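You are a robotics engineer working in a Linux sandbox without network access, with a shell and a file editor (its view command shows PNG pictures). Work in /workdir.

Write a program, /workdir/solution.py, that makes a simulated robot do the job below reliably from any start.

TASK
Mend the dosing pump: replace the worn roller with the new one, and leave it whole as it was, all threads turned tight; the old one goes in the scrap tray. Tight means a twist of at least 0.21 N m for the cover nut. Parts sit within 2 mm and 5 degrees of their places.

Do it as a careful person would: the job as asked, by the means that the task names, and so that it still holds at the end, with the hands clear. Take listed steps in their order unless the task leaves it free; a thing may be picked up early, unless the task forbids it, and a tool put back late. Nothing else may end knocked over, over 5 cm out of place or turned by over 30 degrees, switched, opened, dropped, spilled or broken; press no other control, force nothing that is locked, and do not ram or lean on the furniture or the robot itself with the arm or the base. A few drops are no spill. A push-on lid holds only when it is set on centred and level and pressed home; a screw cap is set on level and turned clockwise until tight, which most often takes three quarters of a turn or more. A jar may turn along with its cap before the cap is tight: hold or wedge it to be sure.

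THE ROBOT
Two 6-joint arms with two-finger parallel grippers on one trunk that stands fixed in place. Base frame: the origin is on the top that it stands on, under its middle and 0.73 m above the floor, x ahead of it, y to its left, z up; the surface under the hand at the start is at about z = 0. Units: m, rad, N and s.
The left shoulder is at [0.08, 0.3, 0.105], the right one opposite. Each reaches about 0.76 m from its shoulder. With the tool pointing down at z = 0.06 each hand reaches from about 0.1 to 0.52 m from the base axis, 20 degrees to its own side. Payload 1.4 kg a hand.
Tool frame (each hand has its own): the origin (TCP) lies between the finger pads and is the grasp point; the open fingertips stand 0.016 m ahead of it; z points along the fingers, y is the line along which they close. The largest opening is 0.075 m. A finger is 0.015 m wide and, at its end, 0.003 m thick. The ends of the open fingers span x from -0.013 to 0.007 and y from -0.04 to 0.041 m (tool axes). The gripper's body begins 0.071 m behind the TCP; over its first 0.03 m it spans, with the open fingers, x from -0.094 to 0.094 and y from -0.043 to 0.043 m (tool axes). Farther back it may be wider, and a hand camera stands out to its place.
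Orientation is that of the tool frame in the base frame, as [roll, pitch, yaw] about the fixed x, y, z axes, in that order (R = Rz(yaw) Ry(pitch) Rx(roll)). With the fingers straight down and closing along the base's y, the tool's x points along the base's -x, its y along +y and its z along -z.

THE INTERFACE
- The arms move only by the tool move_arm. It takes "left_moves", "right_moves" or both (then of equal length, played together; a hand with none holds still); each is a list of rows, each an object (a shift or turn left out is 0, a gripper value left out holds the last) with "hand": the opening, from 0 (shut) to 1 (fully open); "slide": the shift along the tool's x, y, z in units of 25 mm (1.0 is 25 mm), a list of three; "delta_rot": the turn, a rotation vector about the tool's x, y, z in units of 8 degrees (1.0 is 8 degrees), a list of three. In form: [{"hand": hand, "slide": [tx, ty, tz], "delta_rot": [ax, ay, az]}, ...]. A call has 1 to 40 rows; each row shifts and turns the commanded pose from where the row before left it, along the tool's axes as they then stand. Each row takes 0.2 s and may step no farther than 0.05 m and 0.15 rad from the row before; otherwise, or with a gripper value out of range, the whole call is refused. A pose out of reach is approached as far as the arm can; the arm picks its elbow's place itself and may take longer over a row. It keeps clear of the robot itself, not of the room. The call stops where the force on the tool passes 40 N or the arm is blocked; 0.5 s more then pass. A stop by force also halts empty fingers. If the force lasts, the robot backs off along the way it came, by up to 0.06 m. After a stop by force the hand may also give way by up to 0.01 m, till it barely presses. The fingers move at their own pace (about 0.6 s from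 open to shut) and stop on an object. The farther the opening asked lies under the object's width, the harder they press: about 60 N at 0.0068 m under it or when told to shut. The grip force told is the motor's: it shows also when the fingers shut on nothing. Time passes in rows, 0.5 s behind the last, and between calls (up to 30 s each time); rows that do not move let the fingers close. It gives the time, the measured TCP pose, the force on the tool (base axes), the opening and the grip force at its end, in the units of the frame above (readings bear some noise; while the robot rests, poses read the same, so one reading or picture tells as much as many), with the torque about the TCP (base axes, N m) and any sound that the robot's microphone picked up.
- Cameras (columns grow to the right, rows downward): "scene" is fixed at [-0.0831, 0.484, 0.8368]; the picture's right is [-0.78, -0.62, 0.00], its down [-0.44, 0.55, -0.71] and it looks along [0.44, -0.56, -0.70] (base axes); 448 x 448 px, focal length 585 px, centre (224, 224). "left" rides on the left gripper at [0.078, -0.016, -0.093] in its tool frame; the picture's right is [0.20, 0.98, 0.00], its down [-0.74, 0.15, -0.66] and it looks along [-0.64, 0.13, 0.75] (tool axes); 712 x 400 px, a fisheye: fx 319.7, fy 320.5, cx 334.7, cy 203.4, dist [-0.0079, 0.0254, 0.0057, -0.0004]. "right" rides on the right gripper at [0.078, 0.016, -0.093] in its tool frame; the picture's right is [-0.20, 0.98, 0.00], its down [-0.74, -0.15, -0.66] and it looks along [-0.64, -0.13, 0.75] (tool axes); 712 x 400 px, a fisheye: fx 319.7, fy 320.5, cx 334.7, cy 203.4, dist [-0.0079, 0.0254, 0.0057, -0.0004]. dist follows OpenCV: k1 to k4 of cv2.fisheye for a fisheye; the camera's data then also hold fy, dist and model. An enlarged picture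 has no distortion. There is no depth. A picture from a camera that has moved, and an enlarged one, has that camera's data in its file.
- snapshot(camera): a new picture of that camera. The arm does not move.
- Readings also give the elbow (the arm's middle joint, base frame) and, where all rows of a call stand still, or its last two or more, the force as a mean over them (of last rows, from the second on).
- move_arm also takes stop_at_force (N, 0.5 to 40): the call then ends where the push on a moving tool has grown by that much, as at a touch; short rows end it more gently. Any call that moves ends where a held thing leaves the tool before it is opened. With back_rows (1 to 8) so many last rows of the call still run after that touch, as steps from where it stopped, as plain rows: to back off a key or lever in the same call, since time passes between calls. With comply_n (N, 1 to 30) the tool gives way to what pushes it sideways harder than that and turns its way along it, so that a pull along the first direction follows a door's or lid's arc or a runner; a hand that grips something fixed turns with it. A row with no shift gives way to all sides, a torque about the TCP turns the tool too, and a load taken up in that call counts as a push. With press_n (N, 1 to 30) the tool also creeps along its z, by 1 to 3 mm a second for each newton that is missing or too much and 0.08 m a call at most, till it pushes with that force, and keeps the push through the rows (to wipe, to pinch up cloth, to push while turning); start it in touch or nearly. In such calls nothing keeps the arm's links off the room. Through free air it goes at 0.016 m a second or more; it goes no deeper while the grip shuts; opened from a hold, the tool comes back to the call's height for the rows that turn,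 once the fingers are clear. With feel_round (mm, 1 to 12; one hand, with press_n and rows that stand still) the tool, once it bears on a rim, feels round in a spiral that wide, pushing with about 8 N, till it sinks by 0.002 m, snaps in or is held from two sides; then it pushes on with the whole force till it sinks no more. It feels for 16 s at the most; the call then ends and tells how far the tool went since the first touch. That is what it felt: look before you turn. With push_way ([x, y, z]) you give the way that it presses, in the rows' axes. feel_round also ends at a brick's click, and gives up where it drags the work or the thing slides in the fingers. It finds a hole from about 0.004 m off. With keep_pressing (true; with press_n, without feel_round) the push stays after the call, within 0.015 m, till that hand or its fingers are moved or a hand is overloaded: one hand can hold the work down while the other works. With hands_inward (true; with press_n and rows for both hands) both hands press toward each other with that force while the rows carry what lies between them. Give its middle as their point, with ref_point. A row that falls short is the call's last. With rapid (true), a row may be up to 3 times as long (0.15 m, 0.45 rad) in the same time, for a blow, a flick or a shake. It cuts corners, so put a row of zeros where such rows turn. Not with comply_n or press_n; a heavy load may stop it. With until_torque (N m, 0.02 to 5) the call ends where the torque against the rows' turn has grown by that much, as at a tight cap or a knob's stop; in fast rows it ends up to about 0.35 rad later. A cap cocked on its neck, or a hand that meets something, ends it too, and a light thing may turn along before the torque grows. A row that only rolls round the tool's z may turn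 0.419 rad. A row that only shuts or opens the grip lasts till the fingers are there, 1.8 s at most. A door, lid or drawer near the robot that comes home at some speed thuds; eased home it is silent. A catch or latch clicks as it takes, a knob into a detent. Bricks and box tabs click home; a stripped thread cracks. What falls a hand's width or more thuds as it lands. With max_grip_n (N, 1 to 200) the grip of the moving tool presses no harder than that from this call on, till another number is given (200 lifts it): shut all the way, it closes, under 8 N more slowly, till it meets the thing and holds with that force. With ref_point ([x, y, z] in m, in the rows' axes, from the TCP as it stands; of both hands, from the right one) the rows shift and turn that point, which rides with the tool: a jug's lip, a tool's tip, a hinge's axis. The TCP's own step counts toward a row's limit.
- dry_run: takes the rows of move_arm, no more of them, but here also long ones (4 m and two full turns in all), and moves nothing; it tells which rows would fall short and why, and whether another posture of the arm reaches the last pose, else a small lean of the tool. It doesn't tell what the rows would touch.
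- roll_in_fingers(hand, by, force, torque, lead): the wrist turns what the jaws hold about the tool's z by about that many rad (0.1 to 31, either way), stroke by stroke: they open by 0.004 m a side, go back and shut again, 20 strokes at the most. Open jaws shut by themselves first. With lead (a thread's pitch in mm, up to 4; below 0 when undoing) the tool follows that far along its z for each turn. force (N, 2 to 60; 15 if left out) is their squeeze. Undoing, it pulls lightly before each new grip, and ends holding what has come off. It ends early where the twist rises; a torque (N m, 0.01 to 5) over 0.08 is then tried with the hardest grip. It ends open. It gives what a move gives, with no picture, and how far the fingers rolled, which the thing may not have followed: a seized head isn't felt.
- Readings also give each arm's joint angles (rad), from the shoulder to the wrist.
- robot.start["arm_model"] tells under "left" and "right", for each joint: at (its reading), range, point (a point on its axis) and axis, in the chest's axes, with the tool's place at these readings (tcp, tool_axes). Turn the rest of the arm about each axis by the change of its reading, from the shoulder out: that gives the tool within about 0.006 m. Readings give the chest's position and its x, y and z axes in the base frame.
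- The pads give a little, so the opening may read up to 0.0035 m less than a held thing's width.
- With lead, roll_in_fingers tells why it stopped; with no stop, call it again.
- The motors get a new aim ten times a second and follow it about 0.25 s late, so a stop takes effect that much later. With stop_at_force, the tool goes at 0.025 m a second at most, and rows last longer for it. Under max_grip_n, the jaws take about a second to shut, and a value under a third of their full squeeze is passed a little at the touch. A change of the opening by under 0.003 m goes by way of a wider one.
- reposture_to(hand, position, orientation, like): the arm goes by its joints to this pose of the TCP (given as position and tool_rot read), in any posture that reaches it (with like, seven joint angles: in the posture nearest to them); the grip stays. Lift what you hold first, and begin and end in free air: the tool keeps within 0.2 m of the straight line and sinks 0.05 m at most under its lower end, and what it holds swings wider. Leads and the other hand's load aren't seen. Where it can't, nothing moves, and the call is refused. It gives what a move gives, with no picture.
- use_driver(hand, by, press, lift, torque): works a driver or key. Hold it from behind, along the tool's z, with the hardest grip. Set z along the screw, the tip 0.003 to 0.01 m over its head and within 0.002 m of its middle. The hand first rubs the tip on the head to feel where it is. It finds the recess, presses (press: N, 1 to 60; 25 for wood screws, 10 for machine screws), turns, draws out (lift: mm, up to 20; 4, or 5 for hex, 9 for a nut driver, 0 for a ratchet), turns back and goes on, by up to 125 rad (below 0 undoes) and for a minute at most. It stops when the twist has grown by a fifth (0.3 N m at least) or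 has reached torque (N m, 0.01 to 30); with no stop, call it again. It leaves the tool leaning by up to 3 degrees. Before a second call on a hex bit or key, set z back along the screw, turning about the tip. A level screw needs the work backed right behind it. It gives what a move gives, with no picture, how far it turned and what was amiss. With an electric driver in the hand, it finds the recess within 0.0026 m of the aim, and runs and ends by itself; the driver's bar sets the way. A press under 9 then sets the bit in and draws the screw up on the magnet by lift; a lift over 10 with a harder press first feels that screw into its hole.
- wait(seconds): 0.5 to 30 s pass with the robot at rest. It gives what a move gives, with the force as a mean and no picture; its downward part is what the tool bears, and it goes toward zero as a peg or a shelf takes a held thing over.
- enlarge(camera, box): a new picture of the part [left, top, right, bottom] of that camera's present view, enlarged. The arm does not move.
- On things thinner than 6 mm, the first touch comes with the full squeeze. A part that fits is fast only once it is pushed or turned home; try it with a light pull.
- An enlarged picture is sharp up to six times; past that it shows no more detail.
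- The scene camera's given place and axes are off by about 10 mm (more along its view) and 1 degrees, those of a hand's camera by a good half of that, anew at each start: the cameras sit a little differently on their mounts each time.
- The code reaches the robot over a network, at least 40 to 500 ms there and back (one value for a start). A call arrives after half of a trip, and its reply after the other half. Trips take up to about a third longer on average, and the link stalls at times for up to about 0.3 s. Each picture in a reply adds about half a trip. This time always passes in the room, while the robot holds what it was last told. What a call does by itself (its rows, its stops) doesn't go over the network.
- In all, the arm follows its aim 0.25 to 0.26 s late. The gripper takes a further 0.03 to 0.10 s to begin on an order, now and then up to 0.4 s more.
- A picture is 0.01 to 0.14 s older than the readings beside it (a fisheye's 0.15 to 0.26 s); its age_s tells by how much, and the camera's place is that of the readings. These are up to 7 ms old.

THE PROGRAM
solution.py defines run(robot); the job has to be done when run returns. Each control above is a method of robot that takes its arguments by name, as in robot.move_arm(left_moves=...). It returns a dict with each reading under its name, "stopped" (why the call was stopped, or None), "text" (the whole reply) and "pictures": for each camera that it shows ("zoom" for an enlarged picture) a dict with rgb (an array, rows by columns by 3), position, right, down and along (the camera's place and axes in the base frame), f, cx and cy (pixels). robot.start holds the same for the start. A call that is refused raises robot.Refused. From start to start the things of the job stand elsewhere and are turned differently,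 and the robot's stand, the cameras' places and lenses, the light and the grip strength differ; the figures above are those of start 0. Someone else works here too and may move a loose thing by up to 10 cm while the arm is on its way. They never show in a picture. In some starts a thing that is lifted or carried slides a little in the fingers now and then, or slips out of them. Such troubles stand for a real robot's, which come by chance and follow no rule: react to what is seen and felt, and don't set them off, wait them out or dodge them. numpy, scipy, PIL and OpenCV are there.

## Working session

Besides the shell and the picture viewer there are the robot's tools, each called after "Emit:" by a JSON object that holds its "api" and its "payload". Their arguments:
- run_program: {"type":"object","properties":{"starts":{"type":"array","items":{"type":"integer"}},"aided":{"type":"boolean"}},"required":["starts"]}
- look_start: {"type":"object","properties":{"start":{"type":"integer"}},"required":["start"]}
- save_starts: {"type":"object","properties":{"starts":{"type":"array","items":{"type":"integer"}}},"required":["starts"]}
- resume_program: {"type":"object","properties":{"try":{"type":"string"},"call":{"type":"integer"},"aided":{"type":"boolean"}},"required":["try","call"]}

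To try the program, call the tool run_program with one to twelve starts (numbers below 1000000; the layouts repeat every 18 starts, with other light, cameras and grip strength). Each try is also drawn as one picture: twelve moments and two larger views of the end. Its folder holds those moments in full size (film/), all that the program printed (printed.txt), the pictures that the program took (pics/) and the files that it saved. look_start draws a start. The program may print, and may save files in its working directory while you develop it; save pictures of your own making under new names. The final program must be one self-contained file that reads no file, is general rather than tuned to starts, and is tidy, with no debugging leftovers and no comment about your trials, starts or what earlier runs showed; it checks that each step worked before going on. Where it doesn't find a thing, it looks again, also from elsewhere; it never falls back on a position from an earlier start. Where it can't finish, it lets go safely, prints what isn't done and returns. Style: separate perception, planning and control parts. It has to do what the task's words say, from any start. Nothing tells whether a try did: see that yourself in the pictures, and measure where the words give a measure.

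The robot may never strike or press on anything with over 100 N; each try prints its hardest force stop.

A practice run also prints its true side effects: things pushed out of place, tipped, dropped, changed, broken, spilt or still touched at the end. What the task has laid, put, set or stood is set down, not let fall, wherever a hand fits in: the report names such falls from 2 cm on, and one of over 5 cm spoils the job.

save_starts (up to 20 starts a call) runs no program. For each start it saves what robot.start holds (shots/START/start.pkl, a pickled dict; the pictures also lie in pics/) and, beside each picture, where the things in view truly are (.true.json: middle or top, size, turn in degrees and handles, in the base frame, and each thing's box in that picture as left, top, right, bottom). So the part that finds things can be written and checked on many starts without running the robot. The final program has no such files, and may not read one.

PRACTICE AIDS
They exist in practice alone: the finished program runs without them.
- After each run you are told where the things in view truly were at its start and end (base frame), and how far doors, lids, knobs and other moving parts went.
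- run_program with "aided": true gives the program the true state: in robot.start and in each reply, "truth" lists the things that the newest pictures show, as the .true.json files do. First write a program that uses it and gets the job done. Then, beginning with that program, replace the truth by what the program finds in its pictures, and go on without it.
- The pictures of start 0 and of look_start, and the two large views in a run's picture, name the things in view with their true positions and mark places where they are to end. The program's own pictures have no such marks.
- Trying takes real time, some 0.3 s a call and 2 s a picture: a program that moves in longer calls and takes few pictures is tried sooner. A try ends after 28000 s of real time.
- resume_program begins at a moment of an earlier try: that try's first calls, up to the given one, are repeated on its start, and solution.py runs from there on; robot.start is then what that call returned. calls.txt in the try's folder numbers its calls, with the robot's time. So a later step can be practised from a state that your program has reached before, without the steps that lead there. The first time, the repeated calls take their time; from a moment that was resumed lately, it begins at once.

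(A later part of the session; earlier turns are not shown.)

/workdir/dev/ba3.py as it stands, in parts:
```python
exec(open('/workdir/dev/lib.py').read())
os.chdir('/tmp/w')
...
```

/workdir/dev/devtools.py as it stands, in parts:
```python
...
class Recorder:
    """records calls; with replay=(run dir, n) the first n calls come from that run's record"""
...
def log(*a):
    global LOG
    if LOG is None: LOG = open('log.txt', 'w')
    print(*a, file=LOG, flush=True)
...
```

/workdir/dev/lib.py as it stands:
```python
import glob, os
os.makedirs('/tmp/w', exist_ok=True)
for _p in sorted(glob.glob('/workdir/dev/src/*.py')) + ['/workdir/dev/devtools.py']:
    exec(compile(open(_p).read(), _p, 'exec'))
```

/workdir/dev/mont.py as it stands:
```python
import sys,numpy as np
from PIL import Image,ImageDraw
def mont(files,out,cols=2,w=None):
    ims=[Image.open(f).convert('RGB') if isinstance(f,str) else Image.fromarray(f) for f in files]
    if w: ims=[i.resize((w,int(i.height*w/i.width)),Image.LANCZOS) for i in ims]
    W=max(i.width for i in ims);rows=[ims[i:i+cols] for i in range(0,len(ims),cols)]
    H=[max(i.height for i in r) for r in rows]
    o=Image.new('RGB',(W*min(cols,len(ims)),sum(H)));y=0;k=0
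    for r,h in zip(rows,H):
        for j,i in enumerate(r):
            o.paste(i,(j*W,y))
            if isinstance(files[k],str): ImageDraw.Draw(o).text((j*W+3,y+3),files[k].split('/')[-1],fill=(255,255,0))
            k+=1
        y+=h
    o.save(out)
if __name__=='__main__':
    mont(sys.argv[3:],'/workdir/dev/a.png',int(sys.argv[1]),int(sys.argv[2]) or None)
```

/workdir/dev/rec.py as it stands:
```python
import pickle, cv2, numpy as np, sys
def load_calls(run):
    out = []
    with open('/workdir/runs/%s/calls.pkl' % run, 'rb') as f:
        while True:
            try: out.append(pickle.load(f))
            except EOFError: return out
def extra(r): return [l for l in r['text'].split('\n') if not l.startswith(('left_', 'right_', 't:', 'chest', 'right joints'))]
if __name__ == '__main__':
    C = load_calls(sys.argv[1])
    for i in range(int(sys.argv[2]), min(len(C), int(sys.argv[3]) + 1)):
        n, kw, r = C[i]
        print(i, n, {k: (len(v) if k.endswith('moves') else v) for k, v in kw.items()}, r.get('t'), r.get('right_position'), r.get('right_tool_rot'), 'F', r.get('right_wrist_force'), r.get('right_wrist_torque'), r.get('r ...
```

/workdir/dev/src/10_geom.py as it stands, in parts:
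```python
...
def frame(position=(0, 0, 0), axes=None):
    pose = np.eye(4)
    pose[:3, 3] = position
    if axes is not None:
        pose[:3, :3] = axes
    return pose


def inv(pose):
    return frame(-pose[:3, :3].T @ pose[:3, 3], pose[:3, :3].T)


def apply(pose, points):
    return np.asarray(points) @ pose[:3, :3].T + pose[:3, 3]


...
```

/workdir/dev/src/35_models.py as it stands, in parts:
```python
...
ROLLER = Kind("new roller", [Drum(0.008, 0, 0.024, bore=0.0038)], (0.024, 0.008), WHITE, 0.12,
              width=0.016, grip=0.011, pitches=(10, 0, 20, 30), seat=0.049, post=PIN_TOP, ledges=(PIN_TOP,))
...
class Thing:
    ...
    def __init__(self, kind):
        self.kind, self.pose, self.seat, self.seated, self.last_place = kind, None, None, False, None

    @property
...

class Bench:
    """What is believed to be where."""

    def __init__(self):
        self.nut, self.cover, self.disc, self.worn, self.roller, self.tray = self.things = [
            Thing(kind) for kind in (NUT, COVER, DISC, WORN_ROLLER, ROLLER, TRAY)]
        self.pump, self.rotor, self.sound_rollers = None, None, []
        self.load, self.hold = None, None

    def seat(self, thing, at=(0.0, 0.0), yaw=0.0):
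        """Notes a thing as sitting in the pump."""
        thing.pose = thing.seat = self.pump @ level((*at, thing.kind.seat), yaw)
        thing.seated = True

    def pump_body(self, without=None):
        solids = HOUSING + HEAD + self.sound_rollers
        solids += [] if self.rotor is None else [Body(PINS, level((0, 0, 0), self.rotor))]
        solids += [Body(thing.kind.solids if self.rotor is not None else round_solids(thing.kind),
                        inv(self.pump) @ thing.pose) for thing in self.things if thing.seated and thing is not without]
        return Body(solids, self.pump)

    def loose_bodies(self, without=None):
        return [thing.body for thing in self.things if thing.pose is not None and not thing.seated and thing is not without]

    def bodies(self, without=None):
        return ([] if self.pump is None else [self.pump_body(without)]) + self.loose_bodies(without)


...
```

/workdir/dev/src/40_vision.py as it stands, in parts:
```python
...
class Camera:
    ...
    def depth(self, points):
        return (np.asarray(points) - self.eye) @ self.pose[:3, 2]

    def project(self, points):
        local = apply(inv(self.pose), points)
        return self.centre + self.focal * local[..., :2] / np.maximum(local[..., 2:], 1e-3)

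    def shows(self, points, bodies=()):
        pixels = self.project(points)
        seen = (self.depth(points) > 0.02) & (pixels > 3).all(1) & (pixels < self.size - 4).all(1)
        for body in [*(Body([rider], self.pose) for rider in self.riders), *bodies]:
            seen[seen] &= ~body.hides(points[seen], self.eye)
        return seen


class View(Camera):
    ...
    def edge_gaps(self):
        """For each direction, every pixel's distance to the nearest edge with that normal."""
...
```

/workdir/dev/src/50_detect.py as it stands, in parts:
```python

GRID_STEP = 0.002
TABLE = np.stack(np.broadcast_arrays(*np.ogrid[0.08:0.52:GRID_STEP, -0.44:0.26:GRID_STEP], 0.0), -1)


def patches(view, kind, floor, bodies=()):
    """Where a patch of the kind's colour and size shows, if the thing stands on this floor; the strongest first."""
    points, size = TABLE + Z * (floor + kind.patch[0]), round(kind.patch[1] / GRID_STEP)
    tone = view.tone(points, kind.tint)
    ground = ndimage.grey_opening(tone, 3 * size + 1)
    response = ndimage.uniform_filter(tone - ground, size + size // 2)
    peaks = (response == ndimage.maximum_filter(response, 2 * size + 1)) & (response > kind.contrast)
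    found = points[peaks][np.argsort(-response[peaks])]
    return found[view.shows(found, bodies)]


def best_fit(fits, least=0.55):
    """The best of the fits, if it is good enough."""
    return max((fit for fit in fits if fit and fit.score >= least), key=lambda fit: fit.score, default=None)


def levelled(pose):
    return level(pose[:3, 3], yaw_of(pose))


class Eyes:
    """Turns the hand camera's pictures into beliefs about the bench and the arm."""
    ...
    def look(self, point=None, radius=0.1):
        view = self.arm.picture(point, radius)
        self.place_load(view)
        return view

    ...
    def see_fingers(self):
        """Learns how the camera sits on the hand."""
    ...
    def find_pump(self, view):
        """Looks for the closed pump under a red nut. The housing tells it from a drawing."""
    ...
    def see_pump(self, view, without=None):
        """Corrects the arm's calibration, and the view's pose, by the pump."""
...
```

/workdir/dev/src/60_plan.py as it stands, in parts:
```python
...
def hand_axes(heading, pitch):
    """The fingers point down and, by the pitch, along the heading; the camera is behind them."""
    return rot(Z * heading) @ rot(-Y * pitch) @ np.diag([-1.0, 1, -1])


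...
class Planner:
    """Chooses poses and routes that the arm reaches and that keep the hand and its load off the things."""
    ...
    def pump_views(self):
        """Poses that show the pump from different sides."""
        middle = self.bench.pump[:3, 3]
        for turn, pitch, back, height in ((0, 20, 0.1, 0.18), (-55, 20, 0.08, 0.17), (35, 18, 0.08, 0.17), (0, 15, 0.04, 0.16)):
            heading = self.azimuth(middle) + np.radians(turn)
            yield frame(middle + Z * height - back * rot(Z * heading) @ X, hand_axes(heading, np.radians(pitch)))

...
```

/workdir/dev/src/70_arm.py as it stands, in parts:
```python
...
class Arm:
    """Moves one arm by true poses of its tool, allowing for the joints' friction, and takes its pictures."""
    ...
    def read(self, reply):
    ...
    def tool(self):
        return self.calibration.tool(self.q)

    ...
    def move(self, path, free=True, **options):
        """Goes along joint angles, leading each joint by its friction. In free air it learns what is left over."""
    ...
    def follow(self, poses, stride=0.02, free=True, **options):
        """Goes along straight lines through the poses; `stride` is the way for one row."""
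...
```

View /workdir/dev/a.png

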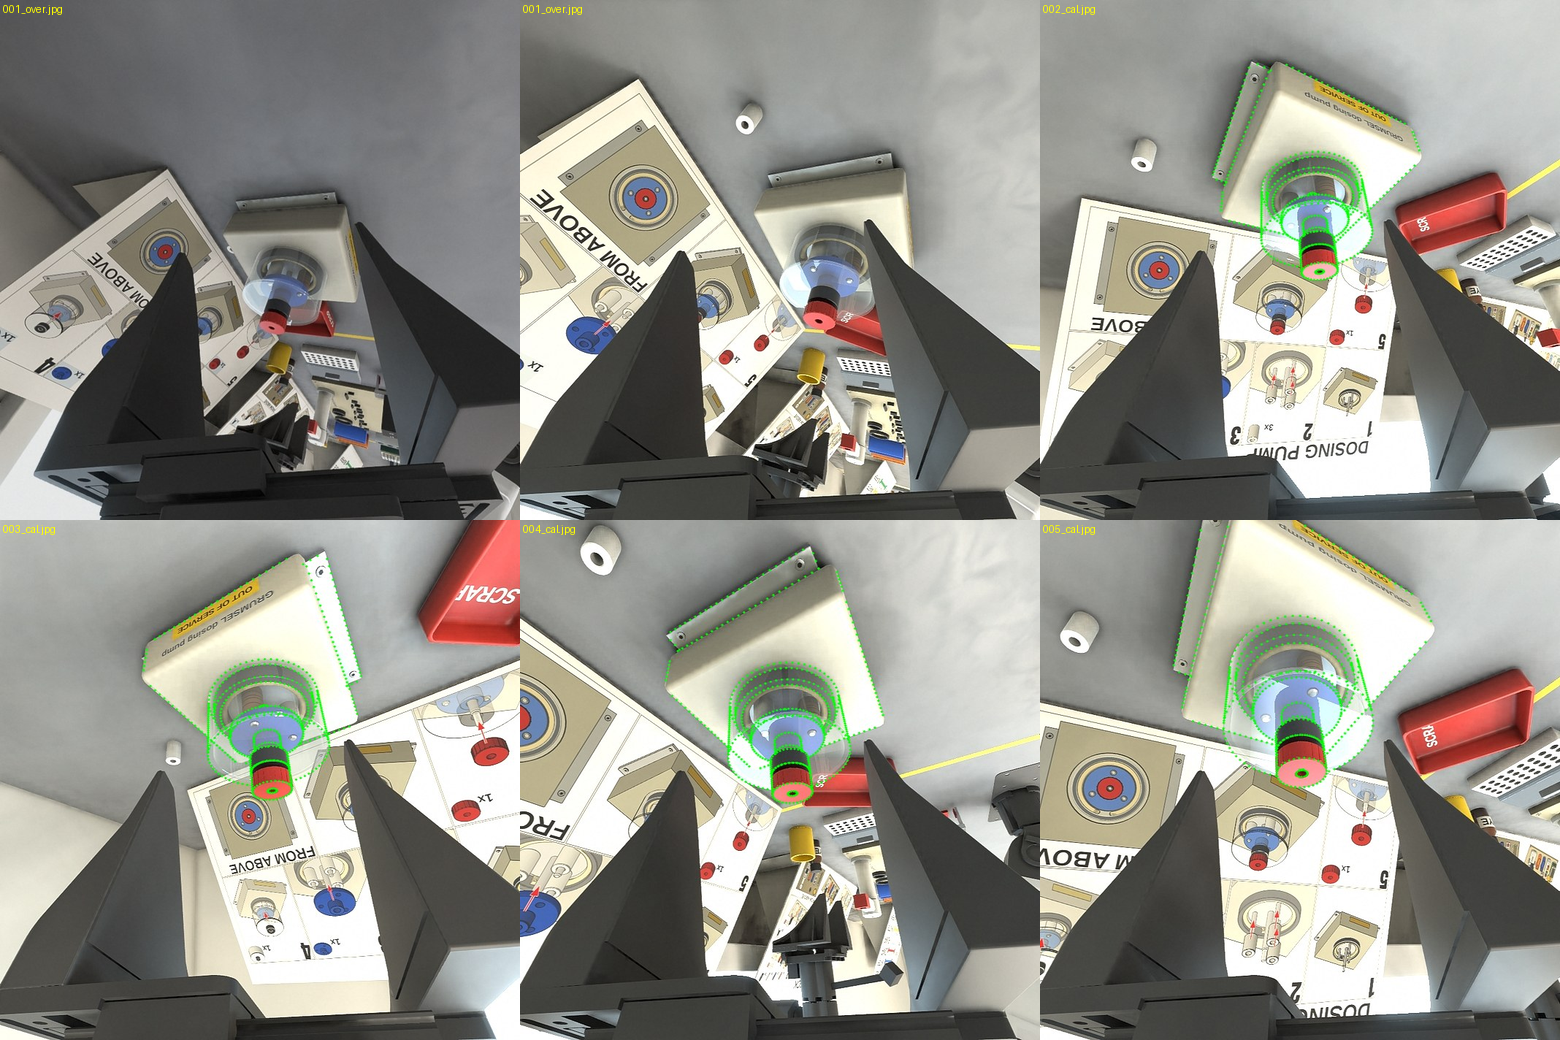

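```bash
cd /workdir; python3 dev/mont.py 6 300 $(for i in $(seq 0 17); do echo shots/$i/pics/000_scene.png; done)
```

```text
(no output)
```

View /workdir/dev/a.png

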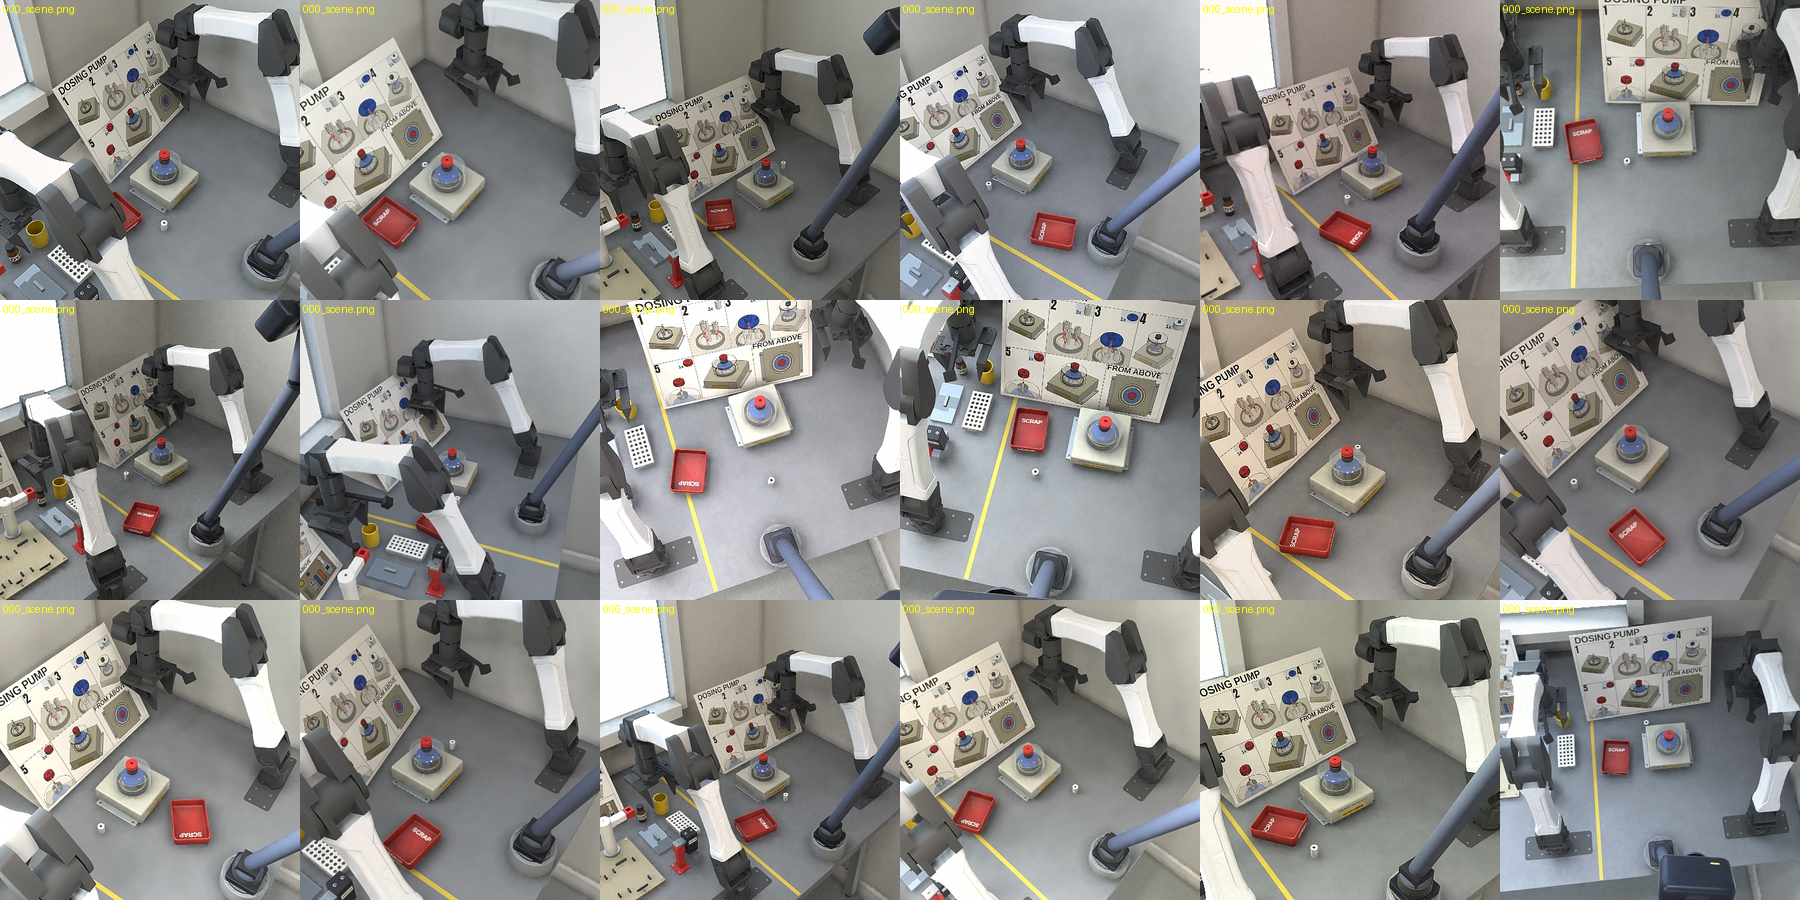

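```bash
cd /workdir; python3 - <<'E'
import json,glob
for s in range(18):
    T={}
    for f in glob.glob(f'shots/{s}/pics/*.true.json'):
        j=json.load(open(f))
        L=j if isinstance(j,list) else j.get('things',j)
        for t in L:
            T[(t['name'],tuple(t.get('centre',t.get('top',[0]))))]=t
    print(s,[(n[:5],c[:2],t.get('yaw')) for (n,c),t in T.items() if n in('cover nut','scrap tray') or (n=='roller' and c[2]<.03) or 'leaf' in n or 'instr' in n])
print(sorted(set(n for n,c in T)))
E
```

```text
0 [('rolle', (0.248, 0.052), 102.0), ('cover', (0.335, -0.06), -90.0), ('pump ', (0.568, -0.167), -85.0), ('scrap', (0.362, 0.103), -97.0)]
1 [('rolle', (0.421, -0.074), -43.0), ('cover', (0.335, -0.06), -90.0), ('scrap', (0.378, 0.1), -88.0), ('pump ', (0.556, 0.017), -89.0)]
2 [('rolle', (0.333, -0.248), 76.0), ('cover', (0.285, -0.11), -90.0), ('pump ', (0.509, -0.088), -86.0), ('scrap', (0.286, 0.081), -124.0)]
3 [('rolle', (0.38, 0.0), -35.0), ('cover', (0.335, -0.11), -90.0), ('pump ', (0.576, -0.09), -96.0), ('scrap', (0.138, 0.035), -71.0)]
4 [('rolle', (0.252, 0.011), 112.0), ('cover', (0.285, -0.11), -90.0), ('pump ', (0.508, -0.073), -79.0), ('deck ', (0.544, 0.532), -90.0)]
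5 [('rolle', (0.251, 0.046), 88.0), ('cover', (0.335, -0.06), -90.0), ('scrap', (0.311, 0.159), -80.0), ('pump ', (0.511, -0.113), -93.0), ('deck ', (0.594, 0.582), -90.0)]
6 [('rolle', (0.381, -0.038), 102.0), ('cover', (0.335, -0.16), -90.0), ('pump ', (0.584, -0.232), -78.0), ('scrap', (0.19, 0.069), -152.0)]
7 [('rolle', (0.233, -0.009), -62.0), ('cover', (0.285, -0.11), -90.0), ('pump ', (0.52, -0.202), -100.0), ('scrap', (0.254, 0.106), 76.0), ('deck ', (0.544, 0.532), -90.0)]
8 [('rolle', (0.16, -0.033), 40.0), ('cover', (0.335, -0.06), -90.0), ('scrap', (0.25, 0.159), 68.0), ('pump ', (0.519, -0.04), -94.0), ('deck ', (0.594, 0.582), -90.0)]
9 [('rolle', (0.22, 0.081), 32.0), ('cover', (0.335, -0.06), -90.0), ('scrap', (0.329, 0.12), -86.0), ('pump ', (0.515, 0.011), -90.0), ('deck ', (0.594, 0.582), -90.0)]
10 [('rolle', (0.343, -0.229), 93.0), ('cover', (0.285, -0.11), -90.0), ('pump ', (0.549, -0.095), -85.0), ('deck ', (0.544, 0.532), -90.0), ('scrap', (0.256, 0.074), -63.0)]
11 [('rolle', (0.357, 0.082), 41.0), ('cover', (0.285, -0.06), -90.0), ('pump ', (0.516, -0.108), -92.0), ('deck ', (0.544, 0.582), -90.0), ('scrap', (0.147, 0.11), -102.0)]
12 [('rolle', (0.335, 0.071), -64.0), ('cover', (0.335, -0.06), -90.0), ('pump ', (0.561, -0.106), -93.0), ('deck ', (0.594, 0.582), -90.0)]
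13 [('rolle', (0.345, -0.185), -131.0), ('cover', (0.335, -0.06), -90.0), ('scrap', (0.23, 0.129), 177.0), ('pump ', (0.569, -0.047), -74.0)]
14 [('rolle', (0.227, -0.06), -123.0), ('cover', (0.335, -0.06), -90.0), ('pump ', (0.561, -0.203), -90.0), ('scrap', (0.2, 0.102), 166.0)]
15 [('rolle', (0.194, -0.103), -25.0), ('cover', (0.335, -0.06), -90.0), ('scrap', (0.356, 0.143), 24.0), ('pump ', (0.565, -0.007), -94.0), ('deck ', (0.594, 0.582), -90.0)]
16 [('rolle', (0.215, 0.082), -96.0), ('cover', (0.335, -0.06), -90.0), ('scrap', (0.326, 0.104), -55.0), ('pump ', (0.579, -0.04), -82.0)]
17 [('rolle', (0.425, -0.001), -103.0), ('cover', (0.335, -0.06), -90.0), ('scrap', (0.316, 0.108), -98.0), ('pump ', (0.568, -0.009), -86.0), ('deck ', (0.594, 0.582), -90.0)]
['assay plate', 'cover nut', 'deck leaflet', 'dye vial', 'plate cover', 'plate gripper', 'pump cover', 'pump leaflet', 'roller', 'rotor disc', 'scrap', 'scrap tray', 'swing arm', 'waste cup', 'worn roller']
```

```bash
cd /workdir; python3 - <<'E'
import json,glob
for s in (2,4,17,1):
    T={}
    for f in glob.glob(f'shots/{s}/pics/*.true.json'):
        j=json.load(open(f))
        L=j if isinstance(j,list) else j.get('things',j)
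        for t in L: T[t['name']]=t
    for n in ('pump leaflet','swing arm','waste cup','assay plate','dye vial'):
        if n in T and (s==2 or n=='pump leaflet'): print(s,{k:v for k,v in T[n].items() if k not in('box',)})
E
python3 dev/rec.py 010_start9 225 270 | cut -c1-260
```

```text
2 {'name': 'pump leaflet', 'centre': [0.509, -0.088, 0.133], 'size': [0.42, 0.193, 0.265], 'yaw': -86.0, 'tilt': 0, 'foot_top_z': [0.0, 0.265]}
2 {'name': 'swing arm', 'centre': [0.355, 0.4, 0.12], 'handles': [[0.355, 0.383, 0.118]], 'moves': 'turns', 'axis': [0.0, 0.0, -1.0], 'pivot': [0.355, 0.425, 0.13], 'now': 0.0, 'shut_open': [0.0, 90.0]}
2 {'name': 'waste cup', 'centre': [0.415, 0.22, 0.028], 'size': [0.044, 0.044, 0.055], 'yaw': -90.0, 'tilt': 0, 'foot_top_z': [0.0, 0.055]}
2 {'name': 'assay plate', 'centre': [0.305, 0.215, 0.009], 'size': [0.054, 0.108, 0.018], 'yaw': -90.0, 'tilt': 0, 'foot_top_z': [0.0, 0.018]}
2 {'name': 'dye vial', 'centre': [0.418, 0.29, 0.031], 'size': [0.028, 0.028, 0.062], 'yaw': -90.0, 'tilt': 0, 'foot_top_z': [0.0, 0.062]}
4 {'name': 'pump leaflet', 'centre': [0.508, -0.073, 0.133], 'size': [0.42, 0.193, 0.265], 'yaw': -79.0, 'tilt': 0, 'foot_top_z': [0.0, 0.265]}
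17 {'name': 'pump leaflet', 'centre': [0.568, -0.009, 0.133], 'size': [0.42, 0.193, 0.265], 'yaw': -86.0, 'tilt': 0, 'foot_top_z': [0.0, 0.265]}
1 {'name': 'pump leaflet', 'centre': [0.556, 0.017, 0.133], 'size': [0.42, 0.193, 0.265], 'yaw': -89.0, 'tilt': 0, 'foot_top_z': [0.0, 0.265]}
225 move_arm {'right_moves': 37} 544.9 [0.3341, -0.0442, 0.1319] [-3.089, 0.056, -1.541] F [3.4, 5.0, 3.5] [-0.09, 0.16, -0.89] 0.0256 []
226 enlarge {'camera': 'right', 'box': [238, 78, 429, 269]} None None None F None None None 
227 move_arm {'right_moves': 3} 546.7 [0.3334, -0.0449, 0.1321] [-3.097, 0.033, -1.48] F [-2.8, -3.8, -3.4] [0.07, -0.06, -0.05] 0.0256 []
228 enlarge {'camera': 'right', 'box': [239, 81, 428, 269]} None None None F None None None 
229 move_arm {'right_moves': 2} 548.2 [0.3335, -0.0447, 0.1321] [-3.093, 0.031, -1.442] F [4.7, 5.9, 2.3] [-0.02, 0.06, -0.1] 0.0256 []
230 move_arm {'right_moves': 2} 549.5 [0.3331, -0.0462, 0.1321] [-3.093, 0.025, -1.441] F [3.6, 4.5, 2.2] [0.09, 0.01, -0.06] 0.0374 []
231 move_arm {'right_moves': 37} 557.7 [0.3354, -0.0508, 0.13] [3.117, 0.042, 2.752] F [5.8, 3.6, 2.6] [0.01, 0.04, 0.04] 0.0374 []
232 move_arm {'right_moves': 2} 558.8 [0.3353, -0.0524, 0.13] [3.117, 0.042, 2.749] F [5.2, 3.3, 2.7] [-0.08, 0.04, 0.03] 0.0374 []
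233 move_arm {'right_moves': 2} 560.2 [0.3357, -0.0531, 0.1299] [3.117, 0.042, 2.744] F [2.9, 3.0, 1.0] [-0.04, -0.01, 0.03] 0.027 []
234 move_arm {'right_moves': 37} 568.3 [0.334, -0.0429, 0.1323] [-3.086, 0.049, -1.52] F [2.5, 5.7, 2.0] [-0.07, 0.17, -0.7] 0.0263 []
235 enlarge {'camera': 'right', 'box': [238, 76, 429, 266]} None None None F None None None 
236 move_arm {'right_moves': 2} 569.8 [0.3336, -0.044, 0.134] [-3.093, 0.04, -1.462] F [-2.5, -1.7, -4.0] [0.07, -0.05, -0.04] 0.0263 []
237 enlarge {'camera': 'right', 'box': [240, 76, 428, 264]} None None None F None None None 
238 move_arm {'right_moves': 2} 571.4 [0.3334, -0.0439, 0.1325] [-3.095, 0.038, -1.445] F [3.4, 5.1, 3.2] [0.02, 0.07, -0.11] 0.0263 []
239 move_arm {'right_moves': 2} 572.8 [0.333, -0.0449, 0.1312] [-3.098, 0.033, -1.445] F [3.2, 3.9, 2.1] [0.16, 0.0, -0.06] 0.0382 []
240 move_arm {'right_moves': 37} 580.9 [0.3351, -0.0507, 0.1301] [3.117, 0.04, 2.751] F [2.5, 2.4, 1.7] [-0.01, 0.04, 0.05] 0.0382 []
241 move_arm {'right_moves': 2} 582.0 [0.3362, -0.052, 0.1303] [3.115, 0.042, 2.747] F [4.0, 4.4, 1.5] [-0.03, 0.05, 0.08] 0.0382 []
242 move_arm {'right_moves': 2} 583.4 [0.3362, -0.0532, 0.1303] [3.121, 0.04, 2.742] F [3.5, 1.9, 1.6] [0.0, 0.07, 0.03] 0.0266 []
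243 move_arm {'right_moves': 37} 591.5 [0.3347, -0.0485, 0.1323] [-3.096, 0.014, -1.451] F [3.3, 3.5, 1.9] [0.01, 0.02, -0.08] 0.0266 []
244 enlarge {'camera': 'right', 'box': [244, 88, 430, 274]} None None None F None None None 
245 move_arm {'right_moves': 2} 593.0 [0.3334, -0.0487, 0.1345] [-3.096, 0.014, -1.445] F [1.0, 0.4, -1.4] [0.07, -0.01, -0.06] 0.0266 []
246 enlarge {'camera': 'right', 'box': [244, 87, 427, 270]} None None None F None None None 
247 move_arm {'right_moves': 2} 594.6 [0.3336, -0.0479, 0.15] [-3.087, 0.023, -1.441] F [-2.9, -3.2, -1.5] [0.06, -0.03, -0.01] 0.0266 []
248 enlarge {'camera': 'right', 'box': [250, 71, 420, 241]} None None None F None None None 
249 enlarge {'camera': 'right', 'box': [264, 115, 409, 260]} None None None F None None None 
250 move_arm {'right_moves': 7} 601.7 [0.2798, -0.1413, 0.1511] [-3.101, 0.005, -1.442] F [3.1, 3.8, 2.0] [-0.06, 0.04, -0.05] 0.0266 []
251 move_arm {'right_moves': 13} 605.1 [0.2248, -0.2136, 0.1429] [-3.112, 0.047, -2.599] F [1.9, 1.7, 1.7] [0.04, -0.01, 0.04] 0.0266 []
252 move_arm {'right_moves': 7} 607.2 [0.2255, -0.2174, 0.0431] [-3.118, 0.045, -2.597] F [0.6, 0.2, 3.4] [-0.05, 0.1, -0.01] 0.0266 []
253 enlarge {'camera': 'right', 'box': [212, 41, 469, 297]} None None None F None None None 
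254 move_arm {'right_moves': 8} 610.0 [0.2263, -0.2168, 0.0196] [-3.119, 0.042, -2.595] F [0.4, -0.1, 1.9] [-0.05, 0.06, 0.03] 0.0266 []
255 move_arm {'right_moves': 2} 611.7 [0.2261, -0.2169, 0.0196] [-3.119, 0.042, -2.595] F [-0.3, 0.3, 2.0] [-0.03, 0.02, -0.02] 0.0504 []
256 move_arm {'right_moves': 4} 613.2 [0.2264, -0.2154, 0.073] [-3.117, 0.042, -2.593] F [0.6, -0.9, -3.4] [0.05, -0.05, 0.05] 0.0504 []
257 enlarge {'camera': 'right', 'box': [227, 22, 449, 244]} None None None F None None None 
258 move_arm {'right_moves': 8} 616.0 [0.2231, -0.2121, 0.2055] [-3.11, 0.398, -2.578] F [0.6, -0.5, -2.5] [-0.02, -0.07, -0.03] 0.0504 []
259 move_arm {'right_moves': 11} 618.9 [0.3351, -0.0503, 0.1758] [-3.124, 0.402, -2.393] F [-6.0, -5.1, -5.0] [0.03, -0.08, -0.13] 0.0504 []
260 move_arm {'right_moves': 3} 620.2 [0.3328, -0.0522, 0.1364] [-3.119, 0.382, -2.395] F [3.2, 3.4, 1.8] [-0.04, 0.05, 0.0] 0.0504 []
261 enlarge {'camera': 'right', 'box': [206, 30, 464, 288]} None None None F None None None 
262 move_arm {'right_moves': 5} 622.4 [0.3333, -0.0514, 0.1195] [-3.119, 0.389, -2.396] F [3.1, 3.1, 1.9] [-0.1, 0.06, 0.05] 0.0504 []
263 move_arm {'right_moves': 2} 623.5 [0.3333, -0.0514, 0.1195] [-3.119, 0.391, -2.396] F [2.7, 2.5, 2.3] [-0.1, 0.07, 0.03] 0.0504 []
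264 move_arm {'right_moves': 2} 624.7 [0.3344, -0.0502, 0.1211] [-3.115, 0.401, -2.394] F [0.0, 1.3, 0.4] [-0.06, 0.12, 0.04] 0.0504 []
265 enlarge {'camera': 'right', 'box': [241, 90, 432, 282]} None None None F None None None 
266 move_arm {'right_moves': 2} 626.4 [0.3346, -0.0507, 0.1211] [-3.117, 0.403, -2.396] F [2.7, 2.3, 2.0] [-0.05, 0.05, 0.01] 0.027 []
267 enlarge {'camera': 'right', 'box': [219, 68, 454, 304]} None None None F None None None 
268 move_arm {'right_moves': 5} 628.5 [0.3342, -0.0515, 0.1298] [-3.115, 0.399, -2.396] F [-2.2, -1.5, -3.7] [0.08, -0.08, 0.02] 0.027 []
269 move_arm {'right_moves': 14} 632.1 [0.3325, -0.0524, 0.2049] [-3.121, 0.393, -2.398] F [-3.2, -2.0, -4.0] [0.03, -0.1, 0.01] 0.027 []
270 enlarge {'camera': 'right', 'box': [186, 3, 479, 296]} None None None F None None None 
```

```bash
cd /workdir/dev && python3 - <<'E'
import re
def sub(path, old, new):
    s=open(path).read(); assert s.count(old)==1,(path,old,s.count(old)); open(path,'w').write(s.replace(old,new))
# ground map and things
sub('src/35_models.py','''        self.kind, self.pose, self.seat, self.seated, self.last_place = kind, None, None, False, None
''','''        self.kind, self.pose, self.seat, self.seated = kind, None, None, False
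        self.last_place, self.missed_at = None, []
''')
sub('src/35_models.py','''class Bench:
''','''GRID_STEP = 0.002
TABLE = np.stack(np.broadcast_arrays(*np.ogrid[0.06:0.56:GRID_STEP, -0.44:0.26:GRID_STEP], 0.0), -1)


class Ground:
    """Which cells of the table the pictures have shown, and which of them have looked bare."""

    def __init__(self):
        self.shown, self.bare = np.zeros((2, *TABLE.shape[:2]), bool)

    def clearance(self):
        """For each cell, the distance to the nearest one that is not known to be bare."""
        return ndimage.distance_transform_edt(np.pad(self.bare, 1))[1:-1, 1:-1] * GRID_STEP

    def headroom(self, points):
        """Heights over the clutter, which is taken to rise steeply from the edge of the bare table."""
        clutter = 1.4 * GRID_STEP * ndimage.distance_transform_edt(~self.bare) * self.shown
        cells = np.moveaxis((points - TABLE[0, 0])[..., :2], -1, 0) / GRID_STEP
        return points[..., 2] - ndimage.map_coordinates(clutter, cells, order=0, mode="nearest")


class Bench:
''')
sub('src/35_models.py','''        self.load, self.hold = None, None
''','''        self.ground, self.load, self.hold = Ground(), None, None
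''')
sub('src/50_detect.py','''GRID_STEP = 0.002
TABLE = np.stack(np.broadcast_arrays(*np.ogrid[0.08:0.52:GRID_STEP, -0.44:0.26:GRID_STEP], 0.0), -1)


''','''def bare_table(view, bodies):
    """The cells of the table that the view shows, and those that look bare: smooth, and coloured like most."""
    shown = view.shows(TABLE.reshape(-1, 3), bodies).reshape(TABLE.shape[:2])
    pixels, gaps = view.project(TABLE), view.edge_gaps().min(0)
    smooth = shown & (ndimage.map_coordinates(gaps, [pixels[..., 1], pixels[..., 0]], order=0) > 2)
    colour = np.log(view.sample(pixels) + 6)
    sample = smooth & (view.depth(TABLE) < 0.45) & (np.ptp(colour, axis=2) < 0.3) & (colour.min(2) < np.log(240))
    if not sample.any():
        return shown, sample
    change = colour - np.median(colour[sample], axis=0)
    return shown, smooth & (np.ptp(change, axis=2) < 0.12) & (np.abs(change.mean(2) + 0.25) < 0.6)


''')
E
cat > /workdir/dev/t1.py <<'E'
exec(open('/workdir/dev/lib.py').read()); os.chdir('/tmp/w')
import time
robot = Recorder(None, ('011_start20', 999)); a = Arm(robot, 'right'); cal = a.calibration; b = Bench(); e = Eyes(a, b); p = Planner(a, b)
for _ in range(4): robot.dry_run()
a.follow([frame(a.tool[:3, 3] + [-.13, 0, .02], hand_axes(0, .25))]); print(e.see_fingers())
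a.move([a.q]); v = e.look(); print(e.find_pump(v))
ims=[]
for T in p.pump_views():
    a.move([a.q]); v = e.look(); print(e.see_pump(v)); t=time.time()
    shown,bare=bare_table(v,b.bodies()); print(time.time()-t)
    b.ground.shown|=shown; b.ground.bare|=bare
    im=v.sample(v.project(TABLE)).astype(np.uint8)*shown[...,None]
    im2=im.copy(); im2[bare]=im2[bare]*[.5,1,.5]
    ims+=[im[::-1,::-1],im2[::-1,::-1]]
    P=patches(v,ROLLER,0,b.bodies()); print(len(P),[i for i,q in enumerate(P) if np.linalg.norm(apply(inv(cal.base),q)[:2]-[.333,-.248])<.015])
ims.append(np.dstack([b.ground.shown*120,b.ground.bare*200,b.ground.bare*0]).astype(np.uint8)[::-1,::-1])
sys.path.insert(0,'/workdir/dev'); from mont import mont
mont(ims,'/workdir/dev/a.png',4,450)
E
python3 /workdir/dev/t1.py
```

```text
True
True
True
0.11532258987426758
58 [12]
True
0.10616779327392578
55 []
True
0.11344552040100098
55 [10]
True
0.10077977180480957
54 [10]
```

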